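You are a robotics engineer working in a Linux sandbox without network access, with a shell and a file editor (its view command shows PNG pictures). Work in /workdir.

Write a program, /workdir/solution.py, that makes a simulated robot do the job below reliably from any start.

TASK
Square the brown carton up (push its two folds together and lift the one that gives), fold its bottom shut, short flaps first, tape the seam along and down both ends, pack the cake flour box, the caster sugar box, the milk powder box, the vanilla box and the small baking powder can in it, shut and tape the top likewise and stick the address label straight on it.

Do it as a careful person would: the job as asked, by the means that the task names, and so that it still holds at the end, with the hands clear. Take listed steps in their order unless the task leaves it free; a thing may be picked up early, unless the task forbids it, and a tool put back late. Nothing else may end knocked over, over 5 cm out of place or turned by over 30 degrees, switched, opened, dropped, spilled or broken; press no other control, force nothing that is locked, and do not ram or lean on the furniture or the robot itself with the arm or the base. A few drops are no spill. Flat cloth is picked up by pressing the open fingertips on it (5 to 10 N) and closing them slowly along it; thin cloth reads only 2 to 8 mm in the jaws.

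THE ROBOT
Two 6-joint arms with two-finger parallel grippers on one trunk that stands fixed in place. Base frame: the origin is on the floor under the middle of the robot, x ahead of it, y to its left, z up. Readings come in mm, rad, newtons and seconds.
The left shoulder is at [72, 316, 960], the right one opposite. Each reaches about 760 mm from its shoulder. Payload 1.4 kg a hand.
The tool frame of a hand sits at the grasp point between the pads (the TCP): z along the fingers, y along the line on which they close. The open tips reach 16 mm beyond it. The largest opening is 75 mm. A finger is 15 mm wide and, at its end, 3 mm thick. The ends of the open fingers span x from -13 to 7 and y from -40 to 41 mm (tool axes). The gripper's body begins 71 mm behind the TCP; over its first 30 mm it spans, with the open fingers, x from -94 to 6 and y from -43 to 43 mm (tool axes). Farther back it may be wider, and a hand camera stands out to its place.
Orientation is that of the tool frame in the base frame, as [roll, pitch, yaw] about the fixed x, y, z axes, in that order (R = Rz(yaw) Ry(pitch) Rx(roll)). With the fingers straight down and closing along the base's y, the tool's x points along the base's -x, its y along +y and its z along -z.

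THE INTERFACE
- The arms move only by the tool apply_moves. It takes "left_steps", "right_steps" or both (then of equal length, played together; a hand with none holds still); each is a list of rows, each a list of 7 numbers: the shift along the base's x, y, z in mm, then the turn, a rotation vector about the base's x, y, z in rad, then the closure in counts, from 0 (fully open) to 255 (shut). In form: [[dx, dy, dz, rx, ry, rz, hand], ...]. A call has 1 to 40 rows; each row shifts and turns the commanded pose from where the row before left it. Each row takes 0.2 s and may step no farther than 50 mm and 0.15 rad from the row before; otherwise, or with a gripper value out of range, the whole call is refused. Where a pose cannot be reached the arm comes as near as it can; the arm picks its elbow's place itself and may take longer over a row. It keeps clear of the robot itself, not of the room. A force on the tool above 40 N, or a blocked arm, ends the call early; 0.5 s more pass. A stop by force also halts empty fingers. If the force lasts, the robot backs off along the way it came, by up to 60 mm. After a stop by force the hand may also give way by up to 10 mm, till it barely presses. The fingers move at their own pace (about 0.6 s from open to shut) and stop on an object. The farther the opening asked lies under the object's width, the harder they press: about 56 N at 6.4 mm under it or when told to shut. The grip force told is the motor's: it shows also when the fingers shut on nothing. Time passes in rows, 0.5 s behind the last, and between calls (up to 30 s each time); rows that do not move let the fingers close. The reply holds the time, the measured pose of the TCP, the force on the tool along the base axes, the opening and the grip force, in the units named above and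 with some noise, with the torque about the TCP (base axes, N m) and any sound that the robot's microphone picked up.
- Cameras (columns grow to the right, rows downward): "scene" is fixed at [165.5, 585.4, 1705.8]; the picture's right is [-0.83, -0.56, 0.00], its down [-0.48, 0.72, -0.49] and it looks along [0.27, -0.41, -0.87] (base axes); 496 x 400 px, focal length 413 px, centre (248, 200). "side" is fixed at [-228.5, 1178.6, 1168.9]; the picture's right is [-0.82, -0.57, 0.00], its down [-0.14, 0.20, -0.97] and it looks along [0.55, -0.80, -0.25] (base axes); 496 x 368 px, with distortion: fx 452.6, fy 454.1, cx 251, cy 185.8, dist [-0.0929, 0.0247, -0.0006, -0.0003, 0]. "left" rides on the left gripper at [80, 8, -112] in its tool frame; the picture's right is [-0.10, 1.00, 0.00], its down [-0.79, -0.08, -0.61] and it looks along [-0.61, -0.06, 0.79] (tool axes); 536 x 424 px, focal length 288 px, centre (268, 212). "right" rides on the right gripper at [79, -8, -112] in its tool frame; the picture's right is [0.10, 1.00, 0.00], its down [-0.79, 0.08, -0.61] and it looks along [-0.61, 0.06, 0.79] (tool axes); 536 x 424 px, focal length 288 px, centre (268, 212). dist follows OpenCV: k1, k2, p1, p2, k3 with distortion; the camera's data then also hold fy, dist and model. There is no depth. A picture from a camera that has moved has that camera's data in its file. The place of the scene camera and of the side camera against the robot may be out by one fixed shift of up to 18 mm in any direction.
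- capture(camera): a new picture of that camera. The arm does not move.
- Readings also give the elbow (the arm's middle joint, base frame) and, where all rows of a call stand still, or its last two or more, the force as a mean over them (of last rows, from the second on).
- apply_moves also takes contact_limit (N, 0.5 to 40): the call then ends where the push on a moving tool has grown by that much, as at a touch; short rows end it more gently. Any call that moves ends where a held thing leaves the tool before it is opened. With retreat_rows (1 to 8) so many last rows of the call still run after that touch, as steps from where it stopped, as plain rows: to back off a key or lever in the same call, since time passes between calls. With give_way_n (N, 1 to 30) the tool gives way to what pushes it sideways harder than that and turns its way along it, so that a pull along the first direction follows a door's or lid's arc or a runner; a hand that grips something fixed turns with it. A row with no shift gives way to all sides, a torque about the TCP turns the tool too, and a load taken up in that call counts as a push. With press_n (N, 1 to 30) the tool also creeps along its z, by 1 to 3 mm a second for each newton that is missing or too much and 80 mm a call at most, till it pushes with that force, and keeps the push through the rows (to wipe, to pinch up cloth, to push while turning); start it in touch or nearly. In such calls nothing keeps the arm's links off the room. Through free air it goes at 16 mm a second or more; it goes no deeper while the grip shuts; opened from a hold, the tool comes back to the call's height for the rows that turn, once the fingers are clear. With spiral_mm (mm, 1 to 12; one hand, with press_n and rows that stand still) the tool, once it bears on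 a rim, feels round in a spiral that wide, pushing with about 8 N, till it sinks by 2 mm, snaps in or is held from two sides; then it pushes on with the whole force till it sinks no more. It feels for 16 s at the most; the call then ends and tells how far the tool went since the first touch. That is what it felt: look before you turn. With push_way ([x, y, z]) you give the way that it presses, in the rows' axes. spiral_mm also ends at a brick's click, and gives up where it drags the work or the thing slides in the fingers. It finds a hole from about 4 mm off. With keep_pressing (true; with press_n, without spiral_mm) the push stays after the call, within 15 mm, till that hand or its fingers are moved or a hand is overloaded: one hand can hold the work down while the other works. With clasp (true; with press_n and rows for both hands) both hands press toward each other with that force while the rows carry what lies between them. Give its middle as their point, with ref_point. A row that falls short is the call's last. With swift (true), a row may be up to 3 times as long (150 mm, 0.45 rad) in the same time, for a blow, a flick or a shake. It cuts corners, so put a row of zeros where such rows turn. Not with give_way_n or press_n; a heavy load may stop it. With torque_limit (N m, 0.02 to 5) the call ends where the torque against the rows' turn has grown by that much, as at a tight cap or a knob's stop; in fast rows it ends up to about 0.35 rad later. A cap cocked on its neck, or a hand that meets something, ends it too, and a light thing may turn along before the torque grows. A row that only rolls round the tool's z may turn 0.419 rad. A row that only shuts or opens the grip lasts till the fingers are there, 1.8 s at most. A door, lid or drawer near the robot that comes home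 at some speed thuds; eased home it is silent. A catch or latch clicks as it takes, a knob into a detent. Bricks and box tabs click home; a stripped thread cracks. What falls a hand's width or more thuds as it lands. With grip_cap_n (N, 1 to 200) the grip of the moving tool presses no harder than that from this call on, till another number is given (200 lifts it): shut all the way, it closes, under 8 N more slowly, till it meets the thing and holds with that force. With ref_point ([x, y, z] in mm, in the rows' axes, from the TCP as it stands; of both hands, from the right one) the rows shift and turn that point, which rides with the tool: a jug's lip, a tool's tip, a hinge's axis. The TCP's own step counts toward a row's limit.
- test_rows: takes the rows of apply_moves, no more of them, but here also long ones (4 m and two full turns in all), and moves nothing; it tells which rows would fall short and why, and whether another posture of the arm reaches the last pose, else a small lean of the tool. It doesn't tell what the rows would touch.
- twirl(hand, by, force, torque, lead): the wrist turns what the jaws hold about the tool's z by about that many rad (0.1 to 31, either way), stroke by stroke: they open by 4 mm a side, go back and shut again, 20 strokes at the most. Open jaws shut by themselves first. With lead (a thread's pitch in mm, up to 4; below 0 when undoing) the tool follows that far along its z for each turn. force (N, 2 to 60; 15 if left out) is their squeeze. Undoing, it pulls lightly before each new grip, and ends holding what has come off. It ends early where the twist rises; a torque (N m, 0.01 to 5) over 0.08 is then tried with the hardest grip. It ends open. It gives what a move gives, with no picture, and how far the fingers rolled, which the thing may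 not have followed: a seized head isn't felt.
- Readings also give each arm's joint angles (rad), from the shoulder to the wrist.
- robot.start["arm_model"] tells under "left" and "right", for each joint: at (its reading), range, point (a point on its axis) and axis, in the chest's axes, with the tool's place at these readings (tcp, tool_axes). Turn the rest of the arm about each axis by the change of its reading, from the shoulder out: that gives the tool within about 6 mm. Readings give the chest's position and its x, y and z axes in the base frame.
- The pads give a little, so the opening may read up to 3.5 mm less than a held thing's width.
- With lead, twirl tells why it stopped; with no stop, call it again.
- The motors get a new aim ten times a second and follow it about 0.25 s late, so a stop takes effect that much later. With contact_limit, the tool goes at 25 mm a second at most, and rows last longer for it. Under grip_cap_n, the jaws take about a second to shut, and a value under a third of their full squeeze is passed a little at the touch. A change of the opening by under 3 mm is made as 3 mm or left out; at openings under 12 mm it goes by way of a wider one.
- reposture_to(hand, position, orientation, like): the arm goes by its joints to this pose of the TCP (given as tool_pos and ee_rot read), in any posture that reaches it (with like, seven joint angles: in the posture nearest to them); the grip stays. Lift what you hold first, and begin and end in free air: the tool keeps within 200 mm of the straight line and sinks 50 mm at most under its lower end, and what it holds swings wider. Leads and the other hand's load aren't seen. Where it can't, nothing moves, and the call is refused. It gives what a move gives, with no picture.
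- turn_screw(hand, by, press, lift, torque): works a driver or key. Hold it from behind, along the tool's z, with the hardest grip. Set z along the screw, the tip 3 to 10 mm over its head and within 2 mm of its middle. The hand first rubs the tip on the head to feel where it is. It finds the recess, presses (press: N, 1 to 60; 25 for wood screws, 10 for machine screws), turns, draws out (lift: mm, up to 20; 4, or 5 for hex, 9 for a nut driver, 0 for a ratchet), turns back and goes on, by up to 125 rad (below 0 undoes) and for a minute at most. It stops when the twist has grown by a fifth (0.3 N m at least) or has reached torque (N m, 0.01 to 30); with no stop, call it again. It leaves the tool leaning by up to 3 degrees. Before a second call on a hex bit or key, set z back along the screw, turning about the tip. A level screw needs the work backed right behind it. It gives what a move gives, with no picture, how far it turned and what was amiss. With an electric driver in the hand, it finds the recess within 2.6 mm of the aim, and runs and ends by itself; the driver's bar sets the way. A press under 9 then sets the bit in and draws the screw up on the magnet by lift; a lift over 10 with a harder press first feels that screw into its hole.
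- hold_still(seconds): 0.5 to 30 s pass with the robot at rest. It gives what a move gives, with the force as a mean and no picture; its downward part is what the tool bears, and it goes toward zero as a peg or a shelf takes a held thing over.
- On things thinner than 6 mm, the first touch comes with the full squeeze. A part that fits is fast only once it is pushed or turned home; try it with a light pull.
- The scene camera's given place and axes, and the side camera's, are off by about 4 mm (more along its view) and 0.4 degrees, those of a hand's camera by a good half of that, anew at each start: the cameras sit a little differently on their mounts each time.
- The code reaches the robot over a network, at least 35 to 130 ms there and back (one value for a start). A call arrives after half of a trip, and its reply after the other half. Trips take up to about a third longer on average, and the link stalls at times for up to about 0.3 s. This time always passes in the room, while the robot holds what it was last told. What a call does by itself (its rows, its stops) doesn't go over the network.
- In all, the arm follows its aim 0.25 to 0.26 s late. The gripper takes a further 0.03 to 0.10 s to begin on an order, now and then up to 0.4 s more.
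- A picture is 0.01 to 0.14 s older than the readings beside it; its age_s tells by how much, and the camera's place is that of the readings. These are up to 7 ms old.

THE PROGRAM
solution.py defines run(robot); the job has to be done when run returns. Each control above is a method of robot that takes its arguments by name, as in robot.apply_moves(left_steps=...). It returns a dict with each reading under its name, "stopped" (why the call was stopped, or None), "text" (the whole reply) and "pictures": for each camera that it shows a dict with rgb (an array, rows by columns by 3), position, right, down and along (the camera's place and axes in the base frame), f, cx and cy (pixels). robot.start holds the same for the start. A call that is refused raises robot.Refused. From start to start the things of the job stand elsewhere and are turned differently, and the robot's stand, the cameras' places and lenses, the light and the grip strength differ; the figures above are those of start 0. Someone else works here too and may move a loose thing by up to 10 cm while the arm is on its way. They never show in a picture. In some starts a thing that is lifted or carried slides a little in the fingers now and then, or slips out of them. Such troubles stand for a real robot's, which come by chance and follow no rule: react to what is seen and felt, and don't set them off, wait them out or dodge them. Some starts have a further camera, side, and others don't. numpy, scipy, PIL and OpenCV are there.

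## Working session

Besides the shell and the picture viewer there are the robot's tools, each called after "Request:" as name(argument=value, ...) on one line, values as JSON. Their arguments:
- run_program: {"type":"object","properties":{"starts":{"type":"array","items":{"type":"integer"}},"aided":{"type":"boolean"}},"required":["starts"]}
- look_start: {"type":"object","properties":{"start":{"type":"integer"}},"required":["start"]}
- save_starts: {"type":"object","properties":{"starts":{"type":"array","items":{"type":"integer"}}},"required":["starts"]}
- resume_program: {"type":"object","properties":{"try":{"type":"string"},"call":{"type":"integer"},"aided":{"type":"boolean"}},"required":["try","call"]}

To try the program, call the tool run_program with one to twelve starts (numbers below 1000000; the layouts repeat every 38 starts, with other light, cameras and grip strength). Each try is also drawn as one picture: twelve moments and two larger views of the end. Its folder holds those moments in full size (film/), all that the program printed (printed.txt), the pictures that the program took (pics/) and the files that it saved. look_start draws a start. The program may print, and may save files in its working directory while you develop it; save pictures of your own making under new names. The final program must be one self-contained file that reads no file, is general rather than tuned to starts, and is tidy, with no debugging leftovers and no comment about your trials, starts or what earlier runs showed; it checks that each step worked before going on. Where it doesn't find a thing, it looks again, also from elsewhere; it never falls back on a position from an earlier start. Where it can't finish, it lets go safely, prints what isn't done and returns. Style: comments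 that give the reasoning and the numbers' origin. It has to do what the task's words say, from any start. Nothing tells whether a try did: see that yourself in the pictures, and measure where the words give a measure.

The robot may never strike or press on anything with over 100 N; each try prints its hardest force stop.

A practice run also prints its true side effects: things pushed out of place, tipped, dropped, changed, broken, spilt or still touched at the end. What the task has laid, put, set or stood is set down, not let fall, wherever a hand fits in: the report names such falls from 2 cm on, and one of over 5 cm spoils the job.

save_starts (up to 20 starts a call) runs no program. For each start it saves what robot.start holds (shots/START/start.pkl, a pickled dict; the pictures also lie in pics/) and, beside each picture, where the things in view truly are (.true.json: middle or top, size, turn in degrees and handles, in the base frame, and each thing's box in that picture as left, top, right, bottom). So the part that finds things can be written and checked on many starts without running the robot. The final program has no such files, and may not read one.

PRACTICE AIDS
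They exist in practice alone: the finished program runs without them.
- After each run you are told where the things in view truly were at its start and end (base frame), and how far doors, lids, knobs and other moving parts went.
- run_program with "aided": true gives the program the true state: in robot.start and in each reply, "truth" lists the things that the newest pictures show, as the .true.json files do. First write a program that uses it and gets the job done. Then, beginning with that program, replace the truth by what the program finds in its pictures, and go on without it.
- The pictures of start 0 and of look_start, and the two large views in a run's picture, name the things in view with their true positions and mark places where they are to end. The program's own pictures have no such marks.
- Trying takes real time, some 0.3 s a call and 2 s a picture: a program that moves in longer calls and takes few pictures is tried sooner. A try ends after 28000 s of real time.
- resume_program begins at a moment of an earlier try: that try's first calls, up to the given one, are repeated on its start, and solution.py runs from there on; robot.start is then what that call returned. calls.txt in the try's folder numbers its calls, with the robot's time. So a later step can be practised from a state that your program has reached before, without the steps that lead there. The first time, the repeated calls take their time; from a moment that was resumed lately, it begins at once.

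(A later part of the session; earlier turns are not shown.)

```bash
cd /workdir && cat src/i_shut.py src/j_tape.py src/k_move.py
```

```text
# ----------------------------------------------------------------------------------------------
# Folding an end shut. Each flap is creased beyond its place and held, since it springs back.
# ----------------------------------------------------------------------------------------------
SHORT_TILTS = {LEFT: (22, 10, 34), RIGHT: (26, 36, 46)}
SHORT_FLAP = {hand: Work(lambda carton, tilt, hand=hand: [{hand: short_flap_push(carton, hand, angle, tilt)} for angle in (-10, 45, 90, 120, 160)],
                         SHORT_TILTS[hand]) for hand in SIDE}
FLAT_ENOUGH = 84    # a long flap jams against the side of a short one that stands up more than this


def fold_short_flaps(job, deep):
    """Both at once, so that the pushes cancel and the light carton stays where it is."""
    carton = job.carton
    tilts = {hand: job.choose(SHORT_FLAP[hand])[0] for hand in SIDE}

    def stage(angles, gap=0.0):
        return {hand: short_flap_push(carton, hand, angle, tilts[hand], gap) for hand, angle in zip(SIDE, np.broadcast_to(angles, 2))}

    first = [carton.flaps[UP, hand] for hand in SIDE]
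    for arm in job.arm.values():
        arm.grip = SHUT
    job.approach(stage(first, 22))
    job.lead_both(*map(stage, np.linspace(first, [deep, deep], 10)), speed=90, wait=2)
    job.pause(CREEP)
    rest = 0.55 * deep
    job.lead_both(*map(stage, np.linspace(deep, rest - 10, 5)[1:]), stage(rest - 10, 30), speed=90)
    carton = job.locate(CARTON, carton.folded(left=rest, right=rest))
    require(min(carton.flaps[UP, hand] for hand in SIDE) > 52, "a short flap is not folded")


def end_pinch(carton, wall, angle):
    """The left jaws round a long flap's end: turned about the seam, they bend it without pushing the carton."""
    return flap_pinch(carton, wall, angle, 76 if wall == NEAR else 79, 98, 55)


# The far flap cannot go as far as the near one, for the hand would meet that.
CREASED_TO = {NEAR: (74, 70, 66), FAR: (54, 50, 46)}
CREASE = {wall: Work(lambda carton, angle, wall=wall: [{LEFT: backed(end_pinch(carton, wall, share * angle), by)}
                                                       for share, by in ((0, 50), (0, 0), (0.6, 50), (0.5, 0), (1, 0))],
                     CREASED_TO[wall]) for wall in (NEAR, FAR)}


def short_flap_hold(carton, twist, lean, height):
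    """The right hand's sloping side across both short flaps, out of the near flap's way."""
    return sole_down(carton.top + 31 * carton.away + height * Z, rot(Z, twist) @ carton.away, lean)


HOLD_SHORT_FLAPS = Work(lambda carton, lean, twist: [{RIGHT: short_flap_hold(carton, twist, lean, height)} for height in (-6, 80)],
                        (10, 15), (88, 80, 96))


def crease(job, wall):
    carton, arm, (most,) = job.carton, job.arm[LEFT], job.choose(CREASE[wall])
    first, rest = carton.flaps[UP, wall], 0.58 * most
    goals = {LEFT: backed(end_pinch(carton, wall, first), 48)}
    # Over the goods the short flaps cannot be creased enough to stay down: the right hand holds them.
    hold = max(carton.flaps[UP, NEAR], carton.flaps[UP, FAR]) < 20 and min(carton.flaps[UP, hand] for hand in SIDE) < FLAT_ENOUGH
    if hold:
        lean, twist = job.choose(HOLD_SHORT_FLAPS)
        job.arm[RIGHT].grip, job.arm[RIGHT].touch = SHUT, SOLE
        job.approach({RIGHT: short_flap_hold(carton, twist, lean, 62)})
        job.lead(RIGHT, short_flap_hold(carton, twist, lean, 35), (*short_flap_hold(carton, twist, lean, -6), -4 * Z), speed=60, wait=1)
        job.note(CARTON, carton.folded(left=90, right=90))
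        goals[RIGHT] = job.arm[RIGHT].aim
    arm.grip, arm.touch = jaws(32), 0 * Z
    job.approach(goals, still=(RIGHT,))
    job.lead(LEFT, end_pinch(carton, wall, first), speed=70, wait=1)
    job.grip({LEFT: SHUT}, wait=5)
    require(1 < arm.width < 6, "the fingers missed the flap")
    # Pressing down with 5 N keeps the carton on the table.
    angles = np.linspace(first, most, 9)
    job.lead(LEFT, *((*end_pinch(carton, wall, angle), -5 * Z) for angle in angles[:5]), speed=60, wait=hold)
    if hold:
        job.lead(RIGHT, (*short_flap_hold(carton, twist, lean, 10), 0 * Z), short_flap_hold(carton, twist, lean, 80), speed=100)
        job.travel({RIGHT: PARKED[RIGHT]})
    job.lead(LEFT, *(end_pinch(carton, wall, angle) for angle in angles[5:]), speed=60, wait=1)
    job.pause(CREEP / 2)
    job.lead(LEFT, end_pinch(carton, wall, (most + rest) / 2), (*end_pinch(carton, wall, rest), 0 * Z), speed=70)
    job.grip({LEFT: jaws(30)}, wait=3)
    job.lead(LEFT, backed(end_pinch(carton, wall, rest), 50))
    job.locate(CARTON, job.carton.folded(**{wall: 0.5 * most}))
    require(creased(job.carton, wall), "the flap did not keep its crease")


def creased(carton, wall):
    return carton.flaps[UP, wall] > (28 if wall == NEAR else 16)


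def long_flap_press(carton, twist, height, aside=0.0):
    """The left hand's sloping side across the edges of both long flaps."""
    return sole_down(carton.top + 55 * carton.along + aside * carton.away + height * Z, rot(Z, twist) @ carton.away, 15)


FLATTEN = Work(lambda carton, twist: [{LEFT: long_flap_press(carton, twist, height)} for height in (0, 90)], (15, 5, 25))


def flatten(job):
    """Press both long flaps right down, so that they spring back no farther than the jaws can span."""
    carton, arm, (twist,) = job.carton, job.arm[LEFT], job.choose(FLATTEN)
    near, far = carton.flaps[UP, NEAR], carton.flaps[UP, FAR]
    first, second = FLAP * cosd(min(near, far)), FLAP * cosd(max(near, far))
    # The hand follows the arc of the edge that it meets first; else friction would drag the carton along.
    aside = FLAP * (sind(near) - sind(far))
    arm.grip, arm.touch = SHUT, SOLE
    job.approach({LEFT: long_flap_press(carton, twist, first + 22, aside)})
    job.lead(LEFT, (*long_flap_press(carton, twist, first - 6, aside), -Z), speed=40, wait=1)
    job.lead(LEFT, *((*long_flap_press(carton, twist, height), -force * Z)
                     for height, force in ((second - 8, 8), (min(36, second - 16), 13), (0, 13))), speed=25, wait=1)
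    job.pause(CREEP)
    job.lead(LEFT, *((*long_flap_press(carton, twist, height), -force * Z) for height, force in ((25, 3), (45, 0), (75, 0))), speed=70)
    job.locate(CARTON, carton.folded(near=50, far=50, left=88, right=88))
    require(flattened(job.carton), "the long flaps stand up too far")


def flattened(carton):
    return min(carton.flaps[UP, NEAR], carton.flaps[UP, FAR]) > 41


SHUTTING = [*SHORT_FLAP.values(), *CREASE.values(), FLATTEN]


def fold_shut(job, deep):
    """Short flaps first, bent in to deep degrees, then the long ones."""
    def look_again():
        job.locate(CARTON)

    job.attempt("fold the short flaps", lambda: fold_short_flaps(job, deep), look_again)
    for wall in (NEAR, FAR):
        job.attempt("fold a long flap", lambda: crease(job, wall), look_again, lambda: creased(job.carton, wall))
    job.attempt("press the long flaps down", lambda: flatten(job), look_again, lambda: flattened(job.carton))
# ----------------------------------------------------------------------------------------------
# Taping. The left hand holds the carton while the gun comes up the right end and along the seam.
# The left end is out of the gun's reach, so the carton is turned round for a second strip.
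# ----------------------------------------------------------------------------------------------
GUN_WEIGHT = 4.3    # N, as the arm reads it; it acts 10 mm ahead of the gun's middle
GUN_BALLS = np.vstack([rod(HANDLE - 62 * X, HANDLE + 58 * X, 16, 6), rod(ROLL, ROLL, 60, 1), rod((100, -30, 0), (100, -30, 0), 32, 1),
                       rod(ROLLER - 16 * Z, ROLLER + 16 * Z, 14, 3)])
GUN_JAWS = 50


def grip_gun(job, grasp):
    arm = job.arm[RIGHT]
    arm.grip = jaws(GUN_JAWS)
    job.approach({RIGHT: shifted(grasp, 70 * Z)}, TAPE_GUN)
    job.lead(RIGHT, shifted(grasp, 30 * Z), wait=1)
    job.settle(RIGHT, tries=2)
    job.lead(RIGHT, grasp, speed=80, wait=1)
    job.grip({RIGHT: SHUT}, wait=5)
    require(18 < arm.width < 25, "the fingers missed the gun's handle")


def release_gun(job, gun):
    job.grip({RIGHT: jaws(GUN_JAWS)}, wait=3)
    job.arm[RIGHT].held = None
    job.shift(RIGHT, 80 * Z)
    return job.locate(TAPE_GUN, gun, hands=[RIGHT])


def gun_slide(gun, goal):
    """The gun's places on its way to the goal, turning about the roll."""
    turn, start, end = azimuth(gun.R.T @ goal.R[:, 0]), gun.p + gun.R @ ROLL, goal.p + goal.R @ ROLL
    places = [(start + share * (end - start), rot(Z, share * turn) @ gun.R) for share in np.linspace(0, 1, 7)]
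    return [gun.at(roll - R @ ROLL, R) for roll, R in places]


def slide_gun(job, goal):
    gun = job.things[TAPE_GUN]
    grip_gun(job, gun_pivot_grasp(gun))
    job.lead(RIGHT, *map(gun_pivot_grasp, gun_slide(gun, goal)[1:]), speed=80, wait=2)
    require(gun_lies_at(release_gun(job, goal), goal), "the gun did not come along")


def gun_lies_at(gun, goal):
    return np.linalg.norm((gun.p - goal.p)[:2]) < 18 and abs(azimuth(gun.R.T @ goal.R[:, 0])) < 8


def ready_gun(job):
    """As the gun lies, the wrist cannot take it the way round that taping needs: turn it, and well out of the carton's way."""
    gun, board, feeder = job.things[TAPE_GUN], job.things["board"], job.things[LABEL_FEEDER].boxes()
    places = []
    for turn, ahead, right in product(range(-30, -76, -5), range(-30, 61, 15), range(0, 81, 10)):
        R = rot(Z, turn) @ gun.R
        goal = gun.at(gun.p + gun.R @ (ROLL + vec(ahead, -right, 0)) - R @ ROLL, R)
        way = np.vstack([carried(GUN_BALLS, place.p, place.R) for place in gun_slide(gun, goal)[2:]])
        on_board = np.abs((goal.p + R @ ROLLER - board.p) @ board.R)[:2] < (165, 135)
        if on_board.all() and gaps(way, feeder)[0] > 6:
            places.append((goal, (80 - right) / 300 - turn / 1000))
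    grasps = Work(lambda goal: [{RIGHT: shifted(grasp(goal), height * Z)} for grasp in (gun_grasp, gun_pivot_grasp) for height in (0, 75)],
                  touches=(TAPE_GUN, "board", "table"), width=GUN_JAWS)
    job.gun_rest = job.best_place([grasps], places)
    slide_gun(job, job.gun_rest)


def have_gun(job, hold):
    arm, job.hold = job.arm[RIGHT], hold
    arm.load, arm.touch, arm.held = (GUN_WEIGHT, hold[0] + hold[1] @ (10 * X)), hold[0] + hold[1] @ ROLLER, carried(GUN_BALLS, *hold)


def take_gun(job):
    grip_gun(job, gun_grasp(job.things[TAPE_GUN]))
    have_gun(job, hold_of(job.forget(TAPE_GUN), job.arm[RIGHT].pose()))
    job.shift(RIGHT, 70 * Z, speed=60, wait=2)
    job.confirm_hold()


def put_gun_down(job):
    arm, pose = job.arm[RIGHT], holding(job.gun_rest, job.hold)
    job.travel({RIGHT: shifted(pose, 70 * Z)})
    job.lead(RIGHT, shifted(pose, 14 * Z), wait=1)
    job.settle(RIGHT, tries=2)
    job.lead(RIGHT, shifted(pose, -2 * Z), speed=40, wait=1)
    arm.load = 0.0, 0 * Z
    job.lead(RIGHT, pose, speed=40, wait=1)
    release_gun(job, job.gun_rest)


STRADDLE = Work(lambda carton, lean: [{LEFT: astride(carton, height, lean)} for height in (0, 70)], (35, 42))
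# The roller's way, as (along the seam, over the top, rake): to the end wall, up it, and round the corner in
# the air, since it would leap off the corner; then onto the top, along it, and up till the tape is cut.
TO_WALL, ON_WALL, UP_WALL = (-150, -52, -35), (-125, -52, -35), (-125, -27, -35)
ROUND_CORNER = (-127, -24, -35), (-138, -4, -30), (-132, 22, -15), (-100, 24, 5)
STRIP_END = 50
STRIP = Work(lambda carton: [{RIGHT: gun_grasp(gun_on(carton, *place))} for place in
                             (TO_WALL, UP_WALL, *ROUND_CORNER[2:], (STRIP_END, 10, 10), (STRIP_END - 12, 112, -20))], touches=(TAPE_GUN,))
TAPING = [STRADDLE, STRIP]


def hold_shut(job):
    """A fingertip on each long flap, 55 mm from its crease; the jaws close as the flaps go down."""
    carton, arm, (lean,) = job.carton, job.arm[LEFT], job.choose(STRADDLE)
    rest = min((carton.flaps[UP, NEAR] + carton.flaps[UP, FAR]) / 2, 80)

    def stage(angle, force, above=0.0):
        return (*astride(carton, 55 * cosd(angle) + CARD * (sind(angle) - 1) + above, lean), -force * Z,
                jaws(2 * (FLAP - 55 * sind(angle) + CARD * cosd(angle))))

    arm.grip, arm.touch = OPEN, TOE
    job.approach({LEFT: stage(rest, 0, 34)[:2], RIGHT: job.arm[RIGHT].aim}, still=(RIGHT,))
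    job.lead(LEFT, stage(rest, 0), speed=60, wait=1)
    job.lead(LEFT, *(stage(rest + share * (90 - rest), 14 * share * sind(rest + share * (90 - rest))) for share in np.linspace(0.2, 1, 5)),
             stage(90, 17), speed=30, wait=2)
    job.note(CARTON, carton.folded(near=90, far=90, left=90, right=90))
    require(arm.point(TOE)[2] < carton.top[2] + 7, "the long flaps did not go down")


def run_strip(job):
    carton, left, right = job.carton, job.arm[LEFT], job.arm[RIGHT]
    aside = 0.0

    def roller(place, inward=0.0, down=0.0):
        return *holding(gun_on(carton, *place, aside), job.hold), inward * carton.along - down * Z

    def braced(force):
        return *left.aim, -17 * Z - force * carton.along

    job.travel({RIGHT: roller(TO_WALL)[:2]})
    job.settle(RIGHT, tries=2)
    # The tape takes on a wall from 4.5 N and on the top from 3 N.
    job.follow({RIGHT: [roller(ON_WALL), roller(ON_WALL, 6)], LEFT: [braced(0), braced(3)]}, speed=40, wait=2)
    job.lead(RIGHT, roller(UP_WALL, 6, -0.5), speed=40, wait=1)
    job.follow({RIGHT: [roller(place) for place in ROUND_CORNER], LEFT: [braced(0)] * 4}, speed=60, wait=1)
    job.settle(RIGHT, tries=1)
    job.lead(RIGHT, roller((-100, 6, 5)), speed=40, wait=1)
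    job.lead(RIGHT, roller((-100, 10, 5), 0, 5), speed=40, wait=1)
    for along in (-60, -15, STRIP_END):
        if along == STRIP_END:
            # By now the tape holds the flaps, and the left hand is in the gun's way.
            job.lead(LEFT, (*left.aim, 0 * Z), shifted(left.aim, 40 * (Z + carton.along)), speed=100)
            job.travel({LEFT: PARKED[LEFT]})
        aside -= 0.7 * (right.point(right.touch) - carton.top) @ carton.away
        job.lead(RIGHT, roller((along, 10, 10), 1, 5), speed=60, wait=1)
    job.lead(RIGHT, *(roller(place) for place in ((STRIP_END, 12, 10), (STRIP_END, 46, 0), (STRIP_END - 12, 112, -20))), speed=100, wait=1)


def tape_right_half(job):
    arrange(job, TAPING)
    job.attempt("take the tape gun", lambda: take_gun(job), lambda: job.locate(TAPE_GUN, hands=[RIGHT]))
    try:
        hold_shut(job)
        run_strip(job)
    except Trouble:
        job.withdraw()
        raise
    finally:
        put_gun_down(job)
    job.locate(CARTON)
    require(min(job.carton.flaps[UP, NEAR], job.carton.flaps[UP, FAR]) > 82, "the tape does not hold the flaps")


def tape_seam(job, next_works):
    def look_again():
        job.locate(CARTON)

    job.attempt("tape the seam", lambda: tape_right_half(job), look_again)
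    turn_carton(job, job.standing_place(TAPING + next_works, job.carton), 180)
    job.attempt("tape the seam's other half", lambda: tape_right_half(job), look_again)
# ----------------------------------------------------------------------------------------------
# Moving the erect carton with two fingertips: sliding it, turning it round, and turning it over.
# ----------------------------------------------------------------------------------------------
POKE_TURNS = [pointing(tilt, toward, roll) for tilt in range(0, 61, 15) for toward in range(0, 360 if tilt else 1, 30) for roll in range(0, 360, 30)]


def pokes(job, hand, spots):
    """The smoothest run of poses that keeps a fingertip on the spots (point, normal, carton), for as many as can be reached."""
    fixed, layers, total, last = job.room.boxes(but=(CARTON,)), [], None, None
    for p, normal, carton in spots:
        options, boxes = [], fixed + carton.boxes()
        for pose in (touching(p, normal, R) for R in POKE_TURNS if R[:, 2] @ normal < 0.1):
            q, room = joints_for(hand, *pose, job.arm[hand].offset)
            if room > 0.1 and (last is None or np.linalg.norm(last - q * JOINT_LEVER, axis=1).min() < 260):
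                # The farther from the touch, the more room is asked for.
                balls = arm_balls(hand, q, 0)
                far = np.linalg.norm(balls[:, :3] - p, axis=1)
                gap = gaps((balls + np.outer(np.minimum(0.12 * far, 16), (0, 0, 0, 1)))[far > 26], boxes).min()
                if gap > 0:
                    options.append((pose, q * JOINT_LEVER, 60 * max(0, 0.4 - room) + 6 * max(0, 4 - gap)))
        if not options:
            break
        poses, postures, costs = zip(*options)
        sums = np.zeros((len(poses), 1)) if last is None else total + (cdist(postures, last) / 20) ** 2
        total, last = sums.min(1) + costs, np.array(postures)
        layers.append((poses, sums.argmin(1)))
    way, k = [], layers and total.argmin()
    for poses, before in reversed(layers):
        way.insert(0, poses[k])
        k = before[k]
    return way


def push_along(job, states, spot, force, slack):
    """Take the carton through these states by two opposite fingertips; spot(carton) is the right one's (point, normal).

    Returns the plan, cut short where an arm's reach ends, as (states, stage(k, gap, force)).
    """
    spots = {RIGHT: [(*spot(state), state) for state in states]}
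    spots[LEFT] = [(state.p + (p - state.p) * [-1, -1, 1], -normal, state) for p, normal, state in spots[RIGHT]]
    ways = {hand: pokes(job, hand, spots[hand]) for hand in SIDE}
    count = min(map(len, ways.values()))

    def stage(k, gap, push=0.0):
        return {hand: (*shifted(ways[hand][k], gap * spots[hand][k][1]), -push * spots[hand][k][1]) for hand in SIDE}

    def act():
        for arm in job.arm.values():
            arm.grip, arm.touch = SHUT, TIP
        job.approach({hand: pose[:2] for hand, pose in stage(0, 20).items()})
        job.lead_both(stage(0, -slack), speed=40, wait=1)
        job.lead_both(*(stage(k, -slack, force) for k in range(count)), speed=60, wait=2)
        job.lead_both(stage(count - 1, 0), stage(count - 1, 22), speed=50)
        job.locate(CARTON, states[count - 1])

    return count, act


def on_the_way(carton, goal, turn, count):
    return [carton.put(*(carton.p + share * (goal.p - carton.p))[:2], azimuth(carton.along) + share * turn) for share in np.linspace(0, 1, count)]


def slide_carton(job, goal):
    """Clasp it by the middles of its end walls, and drag it."""
    states = on_the_way(job.carton, goal, azimuth(goal.along) - azimuth(job.carton.along), 4)
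    count, act = push_along(job, states, lambda state: (state.p - (LONG / 2 + CARD) * state.along + 5 * Z, -state.along), 7, 4)
    require(count > 1, "the fingers cannot get at the carton's ends")
    act()


def turning_stroke(job, goal, most):
    """Push two opposite walls near their ends: that turns the carton anticlockwise about its middle."""
    carton, plans = job.carton, []
    for wall in WALLS:
        def spot(state, wall=wall):
            middle, normal, _, width = state.wall(wall)
            return middle + CARD * normal + (width / 2 - 22) * cross(Z, normal) + 22 * Z, normal

        # The right fingertip can follow its spot from the side near the robot round to the far side.
        start = azimuth(spot(carton)[0] - carton.p)
        turn = min(most, (-28 if wall in SIDE else -2) - start)
        if start > -135 and turn > 5:
            states = on_the_way(carton, goal, turn, int(turn / 14) + 2)
            count, act = push_along(job, states, spot, 0, 0)
            plans.append((turn * (count - 1) / (len(states) - 1), act))
    turn, act = max(plans, key=lambda plan: plan[0], default=(0, None))
    require(turn > 5, "the fingers cannot get at the carton's corners")
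    act()


def turn_carton(job, goal, about):
    """Turn the carton anticlockwise, by about so many degrees, till its seam lies as the goal's does."""
    def missing():
        return (azimuth(goal.along) + 180 - azimuth(job.carton.along) + 45) % 360 - 45

    for _ in range(6):
        if missing() < 9:
            return job.note(CARTON, job.carton.ends_swapped())
        job.attempt("turn the carton round", lambda: turning_stroke(job, goal, missing()), lambda: job.locate(CARTON), lambda: missing() < 9)
    raise Trouble("could not turn the carton round")


def arrange(job, works):
    """See to it that the carton stands where these works can be done."""
    for _ in range(2):
        if not job.suits(works, job.carton) and job.rigid:
            slide_carton(job, job.standing_place(works, job.carton))


def clasp_stages(carton, tilts, heights, gap):
    """Both fingertips 42 mm under the carton's middle, and lifted by so much."""
    return [{hand: end_clasp(hand, carton.p + (height - 42) * Z, carton.along, gap, tilt) for hand, tilt in zip(SIDE, tilts)} for height in heights]


CLASP_TILTS = ((20, 34), (20, 45), (34, 34), (10, 45))
CLASP = Work(lambda carton, tilts: clasp_stages(carton, tilts, (0,), 24) + clasp_stages(carton, tilts, (87,), 0), CLASP_TILTS)
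UNCLASP = Work(lambda carton, tilts: clasp_stages(carton, tilts, (89,), 24) + clasp_stages(carton, tilts, (158,), 0), CLASP_TILTS)


def turn_over(job):
    """Lifted by two fingertips under its centre of gravity, the carton swings over between them by itself."""
    arrange(job, [CLASP])
    carton = job.carton
    after = carton.at(carton.p, rot(carton.along, 180) @ carton.R).faces_swapped().resting()
    goal = job.standing_place([UNCLASP, *OPENING, *PACKING], after, range(100, 131, 5))
    (tilts,) = job.choose(Work(lambda state, tilts: CLASP.stages(state, tilts) + UNCLASP.stages(goal, tilts), CLASP_TILTS))
    # 4 mm off the middle toward the robot, so that it tips away from the robot.
    start, end = carton.p - 4 * carton.away, goal.p + 12 * goal.away

    def stage(share, away, height, gap=-3.0, force=5.0):
        along = rot(Z, min(share / 0.6, 1) * (azimuth(goal.along) - azimuth(carton.along))) @ carton.along
        p = vec(*(start + share * (end - start))[:2], TABLE + height) + away * cross(along, Z)
        return {hand: (*end_clasp(hand, p, along, gap, tilt), force * (0.12 * Z - SIDE[hand] * along)) for hand, tilt in zip(SIDE, tilts)}

    low = carton.p[2] - 42 - TABLE
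    for arm in job.arm.values():
        arm.grip, arm.touch = SHUT, TIP
    job.approach({hand: pose[:2] for hand, pose in stage(0, 0, low, 24).items()})
    job.lead_both(stage(0, 0, low, -5, 0), speed=40, wait=1)
    job.lead_both(stage(0, 0, low), speed=40, wait=2)
    job.lead_both(stage(0, 8, 112), speed=40)
    # Slowly, for nothing damps the swing. Its corners clear the table when the fingertips are 170 mm up.
    job.lead_both(stage(0.3, 0, 140), stage(0.6, -15, 170), speed=14, wait=8)
    job.note(CARTON, goal)
    for away, height in ((-22, 140), (-10, 118), (0, 99)):
        job.lead_both(stage(1, away, height), speed=25, wait=2)
    job.lead_both(stage(1, 0, 101, 0, 0), stage(1, 0, 101, 25, 0), speed=50)
    job.locate(CARTON, goal)
```

```bash
cd /workdir && cat src/l_pack.py src/m_label.py src/z_run.py; grep -n "def square" -A75 old/ex.py | head -120
```

```text
# ----------------------------------------------------------------------------------------------
# Packing. The hand is 200 mm long with its camera, so the flaps are first bent out of its way.
# ----------------------------------------------------------------------------------------------
def spreading(carton, hand, tilt, angle, gap=0.0, height=0.0, force=0.0):
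    """The left fingertip inside the far flap, the right one inside the near flap."""
    wall = FAR if hand == LEFT else NEAR
    (crease, way, _), inward = carton.flap(wall, angle), -carton.wall(wall)[1]
    R = rot(cross(Z, inward), -10) @ from_the_end(hand, carton.along, tilt)
    return *touching(crease + 52 * way + gap * inward + height * Z, inward, R), -force * inward


SPREAD = {hand: Work(lambda carton, tilt, hand=hand: [{hand: spreading(carton, hand, tilt, 0, 15, 45)}, {hand: spreading(carton, hand, tilt, -22)}],
                     (33, 40)) for hand in SIDE}
SPLAY = Work(lambda carton, *tilts: [{hand: shifted(short_flap_splay(carton, hand, angle, tilt, gap), height * Z) for hand, tilt in zip(SIDE, tilts)}
                                     for angle, gap, height in ((0, 20, 45), (-62, 0, 0))], (12, 24), (26, 38, 14))
OPENING = [*SPREAD.values(), SPLAY]


def spread_long_flaps(job):
    """Leaning in ever so little, they would jam the short flaps."""
    arrange(job, SPREAD.values())
    carton, tilts = job.carton, {hand: job.choose(SPREAD[hand])[0] for hand in SIDE}

    def stage(angle, *more):
        return {hand: spreading(carton, hand, tilts[hand], angle, *more) for hand in SIDE}

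    for arm in job.arm.values():
        arm.grip, arm.touch = SHUT, TIP
    job.approach({hand: pose[:2] for hand, pose in stage(None, 15, 45).items()})
    job.lead_both(stage(None, 15), stage(None, 6), stage(-22, 0, 0, 6), speed=60, wait=2)
    job.pause(CREEP / 2)
    job.lead_both(stage(None, 4), stage(None, 8, 45), speed=70)
    job.locate(CARTON, carton.folded(near=-8, far=-8))
    require(max(job.carton.flaps[UP, NEAR], job.carton.flaps[UP, FAR]) < 1, "a long flap still leans in")


def splay_short_flaps(job):
    """Their stop is at 45 degrees, and they come back to 25; the soft arms are aimed well beyond."""
    arrange(job, [SPLAY])
    carton, tilts = job.carton, dict(zip(SIDE, job.choose(SPLAY)))

    def stage(angle, gap=0.0, height=0.0):
        return {hand: shifted(short_flap_splay(carton, hand, angle, tilts[hand], gap), height * Z) for hand in SIDE}

    job.approach(stage(None, 20, 45))
    job.lead_both(stage(None, 16), *map(stage, np.linspace(0, -62, 8)), speed=90, wait=2)
    job.pause(CREEP / 2)
    job.lead_both(stage(-44), stage(-25), stage(-25, 25, 30), speed=90)
    job.locate(CARTON, carton.folded(left=-24, right=-24))
    require(max(job.carton.flaps[UP, hand] for hand in SIDE) < -14, "a short flap is still in the way")


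# Where the goods go, in this order: along the seam, away from the robot, and over the carton's floor.
# The boxes lie lengthwise in two rows with room for a finger between them; the can stands on the flour.
SLOTS = {FLOUR: (-45, 36, 0), SUGAR: (-35, -37, 0), MILK: (59, -40, 0), VANILLA: (60, 40, 0), CAN: (-8, 38, 40)}
GOODS_GRIP = 16     # N: twenty times the heaviest box's weight, and gentle on card


def size_of(name):
    return GOODS[name].bulk[0].size


def slot(carton, name, lean=0.0):
    """A good in its place; leant, its top tips toward the carton's middle and it stands on its inner edge."""
    (along, away, height), size = SLOTS[name], size_of(name)
    middle = carton.p + along * carton.along + away * carton.away + (height + size[2] / 2 + CARD - HIGH / 2) * Z
    edge, tip = np.sign(away) * size[1] / 2 * carton.away + size[2] / 2 * Z, rot(carton.along, -np.sign(away) * lean)
    return GOODS[name].at(middle - edge + tip @ edge, tip @ np.column_stack([carton.along, -carton.away, Z]))


def goods_grasp(good, pitch, offset, depth=17.0):
    """Across the good's width, the tips so deep; pitched, so that the hand's body rises clear of the right flap."""
    return good.p + good.R @ vec(offset, 0, good.bulk[0].size[2] / 2 + 16 - depth), good.R @ rot(Y, pitch) @ frame(-Z, x=X)


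def lowering(carton, name, lean, grasp, heights):
    good = slot(carton, name, lean)
    return [shifted(goods_grasp(good, *grasp), min(height, 185 - SLOTS[name][2]) * good.R[:, 2]) for height in heights]


PACKING = [Work(lambda carton, name=name: [{LEFT: pose} for pose in lowering(carton, name, 12, (25, 0), (0, 185))]) for name in SLOTS]


def way_in(job, name):
    """The lean, and the grasp's pitch and offset, that keep the hand farthest from the carton and what is in it."""
    boxes = job.carton.boxes() + [box for packed in job.packed for box in slot(job.carton, packed).boxes()]

    def score(choice):
        poses = lowering(job.carton, name, choice[0], choice[1:], (0, 25, 50, 80, 110, 185))
        gap = min(gaps(arm_balls(LEFT, joints_for(LEFT, *pose)[0], size_of(name)[1] + 6), boxes).min() for pose in poses[:-1])
        return min(gap, 8) - 0.05 * choice[0] - 0.1 * choice[2] + 300 * min(0, *(job.arm[LEFT].room(pose) - 0.05 for pose in poses))

    return max(product((10, 14, 18), range(30, 4, -5), (0,) if name == CAN else (0, 12, 22)), key=score)


def picking(good, pitch, offset, turn, cant):
    """Poses at a good, and before and over it. A hand that is canted sideways reaches farther; the good then tips into line."""
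    good = good.changed(vec(0, 0, 0, 0, 0, turn))
    pose, tip = goods_grasp(good, pitch, offset), rot(good.R[:, 0], cant)
    grasp = with_point(pose[0] + pose[1] @ TIP, tip @ pose[1])
    return grasp, shifted(grasp, 32 * tip[:, 2]), shifted(grasp, 42 * tip[:, 2] + 15 * Z)


def take_good(job, name, pitch, offset):
    """Lift a good off the tray, and return how deep the fingertips have it."""
    arm, size, good = job.arm[LEFT], size_of(name), job.things[name]

    def score(choice):
        turn, cant, spare = choice
        stages = [{LEFT: pose} for pose in picking(good, pitch, offset, turn, cant)]
        return min(EASY, job.ease(stages, (name, "tray", "table"), size[1] + spare)) + spare / 4 - abs(cant) / 4

    turn, cant, spare = max(product(range(0, 360, 20 if name == CAN else 180), (0, -7, 7, -14, 14, -20, 20), (22, 14)), key=score)
    grasp, before, over = picking(good, pitch, offset, turn, cant)
    arm.grip = jaws(size[1] + spare)
    job.approach({LEFT: over}, name)
    job.lead(LEFT, before, wait=1)
    job.settle(LEFT, tries=2)
    job.lead(LEFT, grasp, speed=60, wait=1)
    job.grip({LEFT: SHUT}, wait=6, grip_cap_n=GOODS_GRIP)
    require(abs(arm.width + 1 - size[1]) < 4, "the fingers missed it")
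    depth = 17 + size[1] / 2 * sind(abs(cant))
    held = Box(*hold_of(job.forget(name), goods_grasp(good, pitch, offset, depth)), size)
    arm.held, arm.load = np.column_stack([held.corners(), np.full(8, 4)]), (size.prod() / 170000, held.p)
    job.lead(LEFT, before, over, speed=100)
    return depth


def pack(job, name):
    arrange(job, [PACKING[list(SLOTS).index(name)]])
    arm, size, (lean, pitch, offset) = job.arm[LEFT], size_of(name), way_in(job, name)
    depth = take_good(job, name, pitch, offset)
    high, low, down, clear = lowering(job.carton, name, lean, (pitch, offset, depth), (185, 25, -1, 175))
    job.approach({LEFT: high})
    job.lead(LEFT, low, speed=90, wait=1)
    job.settle(LEFT, tries=1)
    job.lead(LEFT, down, speed=40, wait=1)
    arm.held, arm.load = None, (0.0, 0 * Z)
    job.grip({LEFT: jaws(size[1] + 9)}, wait=3)
    job.lead(LEFT, clear, speed=100, grip_cap_n=200)
    job.packed.append(name)
    job.locate(CARTON)


def pack_goods(job):
    def look_again():
        job.locate(CARTON)

    job.attempt("spread the long flaps", lambda: spread_long_flaps(job), look_again)
    job.attempt("splay the short flaps", lambda: splay_short_flaps(job), look_again)
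    for name in SLOTS:
        job.attempt(f"pack the {name}", lambda: pack(job, name), lambda: job.locate(name, hands=[LEFT]))
# ----------------------------------------------------------------------------------------------
# The label. As the leaflet shows it: lengthwise on one long flap, centred, from the edge to the seam.
# ----------------------------------------------------------------------------------------------
LABEL_LENGTH, LABEL_BITE = 114.0, 12.0    # deeper than that, the jaws would catch the feeder's peel bar


def label_pinch(label, skew, pitch):
    """The jaws over and under the label's free end."""
    return with_point(label.p + label.R @ vec(LABEL_BITE - LABEL_LENGTH / 2, 0, 1), label.R @ rot(Z, skew) @ rot(Y, pitch) @ frame(X, y=Z))


def label_place(carton):
    """On the long flap to the right, its free end toward the robot."""
    along = carton.along * np.sign(carton.along[0])
    return LABEL.at(carton.top + 36 * cross(along, Z), np.column_stack([along, cross(Z, along), Z]))


def laying(carton, hold, back, height):
    """The hand with the label's far end dipped by 25 degrees, the pinched end so far back from its place and over it."""
    place = label_place(carton)
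    R = place.R @ rot(Y, 25) @ hold.T
    return with_point(place.p + place.R @ vec(LABEL_BITE - LABEL_LENGTH / 2 - back, 0, height), R)


def label_press(carton, tilt, along, height):
    place = label_place(carton)
    return touching(place.p + place.R @ vec(along, 0, height), Z, pointing(tilt, azimuth(place.p - vec(60, -300, 0))))


# The far end touches first; then the hand comes down on an arc about it, opens a little and draws back.
LAYING_ARC = (-18, 85), (-16, 52), (-7, 35), (-2, 20), (0, 6)
DRAWING_BACK = (12, 9), (40, 10), (60, 50)


def stick_label(job):
    label, arm = job.locate(ADDRESS, hands=[RIGHT]), job.arm[RIGHT]
    pinching = Work(lambda thing, skew, pitch: [{RIGHT: shifted(label_pinch(thing, skew, pitch), by)} for by in
                                                (0 * Z, -42 * thing.R @ rot(Z, skew) @ X, 100 * Z - 30 * thing.R[:, 0])],
                    (15, 8, 0), (35, 45, 55), touches=(ADDRESS, LABEL_FEEDER), width=36)
    skew, pitch = job.choose(pinching, label)
    pinch, way = label_pinch(label, skew, pitch), label.R @ rot(Z, skew) @ X
    hold = pinch[1].T @ label.R
    laying_work = Work(lambda carton: [{RIGHT: laying(carton, hold, *place)} for place in LAYING_ARC[::4] + DRAWING_BACK[1:]])
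    pressing = Work(lambda carton, tilt: [{RIGHT: label_press(carton, tilt, along, height)} for along, height in ((-45, 0), (45, 0), (0, 40))], (20, 32, 44))
    if not job.suits([laying_work, pressing], job.carton):
        goal = job.standing_place([laying_work, pressing], job.carton, range(25, 81, 5))
        turn_carton(job, goal, 100)
    carton = job.carton
    arm.grip = jaws(36)
    job.approach({RIGHT: shifted(pinch, -42 * way)}, ADDRESS)
    job.lead(RIGHT, pinch, speed=40, wait=1)
    job.grip({RIGHT: SHUT}, wait=5)
    require(arm.width < 2, "the fingers caught the feeder")
    job.forget(ADDRESS)
    arm.held = carried(np.array(list(product((-50, 0, 50), (-30, 30), (-8,), (16.0,)))), *hold_of(label, pinch))
    job.lead(RIGHT, *(shifted(pinch, height * Z - back * way) for height, back in ((12, 10), (52, 30), (100, 30))), speed=35)
    job.travel({RIGHT: laying(carton, hold, *LAYING_ARC[0])})
    job.settle(RIGHT, tries=2)
    job.lead(RIGHT, *(laying(carton, hold, *place) for place in LAYING_ARC[1:]), speed=30, wait=1)
    job.grip({RIGHT: jaws(10)}, wait=4)
    arm.held = None
    job.lead(RIGHT, *(laying(carton, hold, *place) for place in DRAWING_BACK), speed=30)
    (tilt,) = job.choose(pressing)
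    arm.grip, arm.touch = SHUT, TIP
    job.approach({RIGHT: label_press(carton, tilt, 0, 40)})
    for along in (38, 0, -38):
        job.lead(RIGHT, *((*label_press(carton, tilt, along, height), -force * Z) for height, force in ((15, 0), (-2, 0), (-2, 7))), speed=40, wait=3)
        job.lead(RIGHT, (*label_press(carton, tilt, along, 0), 0 * Z), label_press(carton, tilt, along, 15), speed=60)
    job.lead(RIGHT, label_press(carton, tilt, -38, 40))
    job.locate(CARTON)
# ----------------------------------------------------------------------------------------------
# The job from beginning to end.
# ----------------------------------------------------------------------------------------------
def get_gun_ready(job):
    job.attempt("turn the tape gun", lambda: ready_gun(job), lambda: job.locate(TAPE_GUN, hands=[RIGHT]))


def erect_carton(job):
    job.attempt("square the carton up", lambda: square_up(job), lambda: find_lying(job, job.carton.skew), lambda: is_square(job.carton))


def stand_carton(job):
    job.attempt("stand the carton up", lambda: stand_up(job), lambda: job.locate(CARTON))


def shut_bottom(job):
    fold_shut(job, 166)


def tape_bottom(job):
    tape_seam(job, [CLASP])
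    job.rigid = True


def set_upright(job):
    job.attempt("turn the carton over", lambda: turn_over(job), lambda: job.locate(CARTON))


def shut_top(job):
    arrange(job, [*SHUTTING, HOLD_SHORT_FLAPS, *TAPING])
    fold_shut(job, 140)


def tape_top(job):
    tape_seam(job, [])


def label_top(job):
    stick_label(job)


def put_gun_back(job):
    job.attempt("put the tape gun back", lambda: slide_gun(job, job.gun_home), lambda: job.locate(TAPE_GUN, hands=[RIGHT]),
                lambda: gun_lies_at(job.things[TAPE_GUN], job.gun_home))


STEPS = [("finding the things", look_round), ("readying the tape gun", get_gun_ready), ("squaring the carton up", erect_carton),
         ("standing it up", stand_carton), ("folding the bottom shut", shut_bottom), ("taping the bottom", tape_bottom),
         ("turning the carton over", set_upright), ("packing", pack_goods), ("folding the top shut", shut_top),
         ("taping the top", tape_top), ("sticking the label on", label_top), ("putting the tape gun back", put_gun_back)]


def run(robot):
    job = Job(robot)
    for k, (_, step) in enumerate(STEPS):
        try:
            step(job)
        except Trouble as trouble:
            print(f"Stopped: {trouble}. Not done: {', '.join(name for name, _ in STEPS[k:])}.")
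            break
    job.withdraw()
    job.travel(PARKED)
2:def square(r,C,u,along=-25,wr=7):
3-    v=cross(Z,u); C=C+along*u; A=C+110*v; Cc=C-260*v; yaw=np.degrees(np.arctan2(u[1],u[0]))
4-    R={h:rot(u,-s*35)@pointing(33,yaw,0) for h,s in SIDE.items()}
5-    w={LEFT:0,RIGHT:wr}
6-    tip={h:vec(7,-s*(3+w[h]/2),16) for h,s in SIDE.items()}
7-    hz={h:(w[h]+6)*np.sin(np.radians(35)) for h in SIDE}
8-    at=lambda h,p:(p-R[h]@tip[h],R[h])
9-    now=lambda h:r.arm[h].point(tip[h])
10-    def go(a,b,**k): r.follow({LEFT:[at(LEFT,a)],RIGHT:[at(RIGHT,b)]},**k)
11-    def push(F,d=v):
12-        for h,s in SIDE.items(): r.arm[h].push,r.arm[h].touch=-s*F*d,tip[h]
13-    def tell(t): print(t,now(LEFT),now(RIGHT),'d',round(np.linalg.norm(now(LEFT)-now(RIGHT)),1),'F',r.arm[RIGHT].force,'wall',wall(peek(r)))
14-    for h in SIDE: r.arm[h].grip=jaws(w[h])
15-    a,c=A+hz[LEFT]*Z,Cc+hz[RIGHT]*Z
16-    r.swing({LEFT:at(LEFT,a+9*v+90*Z),RIGHT:at(RIGHT,c-14*v+90*Z)})
17-    go(a+9*v+18*Z,c-14*v+18*Z,speed=80,wait=1); r.settle(*SIDE,tries=2)
18-    go(a+9*v-4*Z,c-14*v-4*Z,speed=40,wait=1); tell('touch')
19-    a=now(LEFT); c[2]=now(RIGHT)[2]; span=lambda:np.linalg.norm(now(LEFT)-now(RIGHT))
20-    r.line(RIGHT,*at(RIGHT,c-14*v+2*Z),speed=30,wait=1); r.settle(RIGHT,within=1,tries=2); tell('hover')
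21-    c=c+v*((a-c)@v-370)
22-    for k in range(3):
23-        r.line(RIGHT,*at(RIGHT,c+8*v+(2+2*k)*Z),speed=30,wait=1); tell('meet')
24-        if span()<374: break
25-    a,z=now(LEFT),c[2]; c=now(RIGHT); c[2]=z
26-    push(4); go(a-3*Z,c-3*Z,wait=1); tell('push')
27-    assert 365<span()<375
28-    push(9); go(a-3*Z,c-2*Z,wait=1); tell('push')
29-    assert 365<span()<375
30-    span0=span(); a,c=now(LEFT),now(RIGHT); v=unit((a-c)*[1,1,0]); B=c+150*v-5.2*Z
31-    def corner(t): t=np.radians(t); return B+150*(-v*np.cos(t)+Z*np.sin(t))
32-    last=2
33-    for th,F in ((4,15),(9,20),(24,16),(45,6),(70,3),(100,3)):
34-        push(F,unit(a-corner(th)))
35-        ts=np.linspace(last,th,2+int((th-last)/12))[1:]; last=th
36-        r.follow({LEFT:[at(LEFT,a-2*Z)]*len(ts),RIGHT:[at(RIGHT,corner(t)) for t in ts]},speed=60,wait=1); tell('th%d'%th)
37-        if th<=24: assert span()>span0-20
38-        if th==24: assert span()<span0-4
39-    return dict(a=a,B=B,v=v,u=cross(v,Z),R=R,tip=tip)
40-
41-def gun_truth(r,cams=('scene','right')):
42-    T=peek(r,cams)
43-    if 'red tape gun' not in T:
44-        import truth; l=truth.truth(36)['address label']; print('gun not listed'); T['red tape gun']=dict(centre=vec(*l['centre'][:2],777)+rot(Z,l['yaw']+90)@vec(89,147,0),yaw=l['yaw']+90)
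45-    g=T['red tape gun']; return vec(*g['centre'])-SHIFT,rot(Z,g['yaw'])
46-def grasp_pose(G,flip,beta=0,ga=-72):
47-    o,Rg=G; a,b,c=Rg.T
48-    return o+Rg@vec(ga,-17,0),frame(-c*np.cos(np.radians(beta))+a*np.sin(np.radians(beta)),y=-b if flip else b)
49-def take(r,P,w=50):
50-    r.arm[RIGHT].grip=jaws(w)
51-    r.travel({RIGHT:(P[0]+90*Z,P[1])}); r.line(RIGHT,P[0]+30*Z,wait=1); r.settle(RIGHT,tries=2)
52-    r.line(RIGHT,P[0],speed=80,wait=1); r.grip({RIGHT:SHUT},wait=5); show(r,RIGHT,'gripped')
53-def pivot(G,deg):
54-    o,Rg=G; c=o+Rg@vec(34,7.5,0); Q=rot(Z,deg); return c+Q@(o-c),Q@Rg
55-def regrasp(r):
56-    G=gun_truth(r); take(r,grasp_pose(G,0,10))
57-    turn=next(d for d in range(-30,-90,-2) if r.arm[RIGHT].room(grasp_pose(pivot(G,d),1))>.1); print('turn',turn)
58-    r.follow({RIGHT:[grasp_pose(pivot(G,d),0,10) for d in np.linspace(0,turn,8)[1:]]},speed=100,wait=1); show(r,RIGHT,'pivoted')
59-    r.grip({RIGHT:jaws(50)}); r.shift(RIGHT,90*Z)
60-    G2=gun_truth(r); r.room.things['gun']=gun_boxes(*G2); print(G2[0],pivot(G,turn)[0],np.degrees(rotvec(G2[1])))
61-    P=grasp_pose(G2,1); take(r,P)
62-    p,R=r.arm[RIGHT].pose(); G2=gun_truth(r,('scene',))
63-    return R.T@(G2[0]-p),R.T@G2[1]
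64-SH=vec(16,11,0)
65-def gun_tool(hold,roller,az,psi):
66-    t=rot(Z,az)@X; a=-Z*np.cos(np.radians(psi))-t*np.sin(np.radians(psi)); b=-t*np.cos(np.radians(psi))+Z*np.sin(np.radians(psi))
67-    Rg=np.column_stack([a,b,cross(a,b)]); R=Rg@hold[1].T
68-    return roller-Rg@vec(141,-50,0)-R@hold[0],R
69-def leaning(h,along,lean,tilt):
70-    u=cross(along,Z); yaw=np.degrees(np.arctan2(u[1],u[0]))
71-    return rot(along,-tilt)@rot(u,-SIDE[h]*lean)@pointing(0,yaw)
72-def tip_at(p,R,tip=vec(-3,0,16)): return p-R@tip,R
73-def overfold(r,c,goal=138):
74-    v=c.R[:,0]*[1,1,0]; v=unit(v); B=c.wall(FRONT)[0]-110*v; B[2]=743.5
75-    top=lambda t:B+150*(-v*np.cos(np.radians(t))+Z*np.sin(np.radians(t)))+3.5*Z+70*v
76-    R=leaning(LEFT,v,18,12); L=r.arm[LEFT]; tip=vec(7,3,16)
77-    L.push=0*Z; p,R0=L.aim
```

```bash
cd /workdir && for s in 3 36; do echo == $s; cat runs/069_start$s/log.txt | cut -c1-200; grep -n "open_folds\|go" runs/069_start$s/moves.txt | head -24 | cut -c1-220; done
```

```text
== 3
frame [ 1.4 -3.6  0.4] can(-1,0) gun(-1,-1) flour(-0,-1) sugar(-0,0) powder(0,1) vanilla(1,0) label(1,-3) carton(0,1)
edge 288.087492328143 views 20 carton (453,-24,746) az94 sk2 0,0,0,0
-- finding the things cpu 34s == ck1 call 34 t80
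#48 release_gun:4 gun (565,-311,775) az-65 m0.92/1v 0s d(-0,0,-2) yaw0.6 tilt0
-- readying the tape gun cpu 0s == ck2 call 49 t107
#61 find_lying:1 carton (456,22,746) az95 sk2 0,0,0,0 m0.56/2v 1s d(1,-4,-0) r(0,0,0.0) sk0 0,?,0,0
#94 find_lying:1 carton (468,114,817) az91 sk92 0,0,0,0 m0.59/2v 1s d(4,2,-1) r(0,-0,0.4) sk-0 -1,0,?,0
-- squaring the carton up cpu 4s == ck3 call 95 t192
#109 stand_up:18 carton (440,79,863) az111 sk88 1,-1,1,1 m0.55/2v 1s d(11,5,-4) r(0,-0,-2.8) sk2 -1,-1,1,3 BAD
-- standing it up cpu 5s == ck4 call 110 t227
#123 fold_short_flaps:16 carton (438,79,863) az116 sk87 87,86,-1,-5 m0.59/2v 2s d(5,4,-3) r(0,0,-0.6) sk-0 0,1,1,-3
FAILED folding the bottom shut TypeError("can't multiply sequence by non-int of type 'numpy.bool'") ['shut_bottom:2387', 'fold_shut:1823', 'attempt:1430', '<lambda>:1823', 'crease:1766', 'lead:377', '
23:62 open_folds:20  l[408 219 804] e[-1  1 -3] r[0 1 1] F[ 0 -1  1] w0.0 r[ 444 -188  805] e[-1 -1 -3] r[-1  0  0] F[1 0 2] w8.1
24:67 open_folds:21  l[403 213 763] e[1 1 2] r[ 0 -1  0] F[ 1 -1  2] w0.0 r[ 437 -179  770] e[2 1 4] r[0 0 0] F[1 0 2] w8.1
25:70 open_folds:24  l[402 213 740] e[0 1 0] r[0 0 1] F[0 0 4] w0.0 r[ 432 -180  744] e[-3 -1  0] r[0 0 0] F[-2  1  5] w7.8
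26:71 open_folds:26  r[ 432 -180  744] e[-3  0 -2] r[0 0 0] F[0 0 1] w7.8
27:74 open_folds:30  r[ 434 -151  745] e[ 1 -3 -1] r[ 0 -1  0] F[ 3 -1  0] w8.1
28:75 open_folds:35  l[411 213 742] e[8 0 5] r[ 0 -1  0] F[-2  3  2] w0.0 r[ 434 -150  743] e[0 0 3] r[ 0 -1  0] F[-3 -3  4] w7.8
29:76 open_folds:35  l[412 214 741] e[9 1 4] r[ 0 -1  0] F[-2  7  2] w0.0 r[ 434 -151  744] e[0 0 2] r[ 0 -1  0] F[-1 -8  0] w7.4
30:77 open_folds:44  l[425 215 746] e[14  1  7] r[ 0 -2  0] F[-3 12  1] w0.0 r[ 432 -151  744] e[-2  0 -5] r[0 0 0] F[  3 -13  -4] w7.0
31:78 open_folds:44  l[426 216 746] e[15  3  7] r[ 1 -2  1] F[-2 18  2] w0.0 r[ 425 -149  754] e[-9  0 -8] r[0 1 1] F[  4 -21  -2] w6.7
32:79 open_folds:44  l[435 219 750] e[23  5 11] r[ 1 -4  1] F[-2 15  0] w0.0 r[ 417 -138  789] e[-16   0 -11] r[0 3 1] F[ -2 -18   0] w6.7
33:80 open_folds:44  l[433 218 750] e[21  5 11] r[ 0 -4  0] F[0 6 1] w0.0 r[ 432 -105  844] e[ 2  2 -1] r[ 0 -1  0] F[-1 -8  0] w7.8
34:81 open_folds:44  l[429 218 748] e[18  5  9] r[ 0 -3  0] F[0 2 0] w0.0 r[432 -50 881] e[7 2 2] r[ 0 -1  0] F[ 1 -3 -1] w7.8
35:82 open_folds:44  l[428 216 749] e[16  2  9] r[ 0 -3  0] F[-1  3  0] w0.0 r[427  26 889] e[9 2 3] r[ 0 -2  0] F[-3 -5  1] w7.8
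== 36
frame [-18.5   0.5  -0.7] can(-0,-0) gun(-1,1) flour(-0,-0) sugar(0,0) powder(-0,-1) vanilla(-0,-0) label(0,1) carton(1,-1)
edge 265.7353386850713 views 20 carton (406,16,747) az91 sk2 0,0,0,0
-- finding the things cpu 34s == ck1 call 34 t80
#49 release_gun:4 gun (496,-323,779) az-62 m0.92/1v 0s d(-1,-3,2) yaw0.6 tilt0
-- readying the tape gun cpu 0s == ck2 call 50 t105
While trying to square the carton up: the fingers are not on the folds.
#70 find_lying:1 carton (410,36,747) az89 sk2 0,0,0,0 m0.59/2v 1s d(-2,2,1) r(-0,-0,0.0) sk0 -0,0,0,-0
#82 find_lying:1 carton (402,28,748) az88 sk2 0,0,0,0 m0.59/2v 1s d(-3,1,1) r(-0,-0,0.0) sk0 -0,?,0,-0
While trying to square the carton up: the fingers are not on the folds.
#103 find_lying:1 carton (403,45,748) az89 sk2 0,0,0,0 m0.58/2v 1s d(-2,3,1) r(-0,0,-0.0) sk0 -0,0,0,-0
#115 find_lying:1 carton (437,36,747) az105 sk2 0,0,0,0 m0.60/2v 1s d(-3,2,1) r(0,0,-0.1) sk0 -0,?,0,-0
   low open_folds:2 (-10,) 1
While trying to square the carton up: the fingers are not on the folds.
#137 find_lying:1 carton (434,58,747) az102 sk2 0,0,0,0 m0.57/2v 1s d(-2,1,1) r(-0,-0,-0.1) sk0 -0,?,-0,-0
FAILED squaring the carton up Trouble('could not square the carton up') ['erect_carton:2379', 'attempt:1437']
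18:51 open_folds:20  l[368 215 803] e[-5  0 -4] r[0 1 0] F[0 1 4] w0.0 r[ 376 -194  806] e[-3 -2 -3] r[-1  1  0] F[ 0 -1  3] w8.1
19:56 open_folds:21  l[364 208 763] e[-1 -1  1] r[-1  0  0] F[0 0 3] w0.0 r[ 370 -183  766] e[-1  1  0] r[0 0 0] F[ 1 -1  2] w8.1
20:57 open_folds:24  l[360 207 743] e[-4 -2  3] r[-1  1  0] F[-4  3  9] w0.0 r[ 367 -183  746] e[-3  1  2] r[0 1 0] F[-4 -4 10] w7.8
21:58 open_folds:26  r[ 368 -183  747] e[-3  1 -1] r[1 1 0] F[ 0 -3  1] w8.1
22:61 open_folds:30  r[ 377 -156  749] e[ 6 -2  2] r[-1 -1  0] F[ 0 -1  3] w7.8
23:62 open_folds:35  l[360 205 743] e[ 0 -2  3] r[-1  0  0] F[0 6 1] w0.0 r[ 384 -157  747] e[8 0 4] r[-1 -2  0] F[-2 -3  4] w7.8
32:83 open_folds:20  l[375 227 805] e[-4 -2 -3] r[0 1 0] F[ 2 -1  2] w0.0 r[ 363 -179  806] e[-3 -1 -4] r[-1  1  0] F[0 1 2] w8.1
33:88 open_folds:21  l[370 221 764] e[ 0 -2  1] r[ 0  0 -1] F[0 0 2] w0.0 r[ 357 -169  767] e[0 1 0] r[0 0 0] F[1 0 3] w8.1
34:90 open_folds:24  l[366 221 742] e[-5 -2  1] r[0 1 0] F[-2  2  8] w0.0 r[ 353 -168  746] e[-5  1  1] r[1 1 0] F[-4 -3  8] w7.8
35:91 open_folds:26  r[ 353 -168  747] e[-5  1 -1] r[1 1 0] F[-2  0  1] w7.8
36:94 open_folds:30  r[ 369 -142  753] e[10 -1  5] r[-1 -2  0] F[-3 -1  3] w8.1
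37:95 open_folds:35  l[364 219 742] e[-1 -2  3] r[-1 -1  0] F[0 4 4] w0.0 r[ 379 -136  752] e[10  6  9] r[ 0 -3  1] F[-3 -2  3] w8.1
46:116 open_folds:20  l[380 229 805] e[-4  1 -2] r[0 1 0] F[0 0 2] w0.0 r[ 486 -166  809] e[-3 -1  0] r[0 1 0] F[0 0 2] w8.1
47:121 open_folds:21  l[376 219 763] e[-1 -1  1] r[0 0 0] F[0 0 3] w0.0 r[ 478 -159  765] e[ 0  0 -1] r[0 0 0] F[ 0 -1  2] w8.1
48:124 open_folds:24  l[377 221 742] e[1 0 1] r[-1  0  0] F[-6  3 11] w0.0 r[ 478 -157  745] e[-1  1  1] r[1 0 0] F[0 0 3] w8.1
49:125 open_folds:26  r[ 476 -157  746] e[-3  1 -2] r[1 0 0] F[ 1  1 -1] w8.1
50:128 open_folds:30  r[ 472 -131  746] e[ 1 -2 -1] r[-1  0 -1] F[ 3 -1  0] w8.1
51:129 open_folds:35  l[378 220 742] e[ 0 -1  3] r[-1  0  0] F[-8  6 10] w0.0 r[ 473 -130  745] e[1 1 3] r[0 0 0] F[-5 -4  4] w7.8
```

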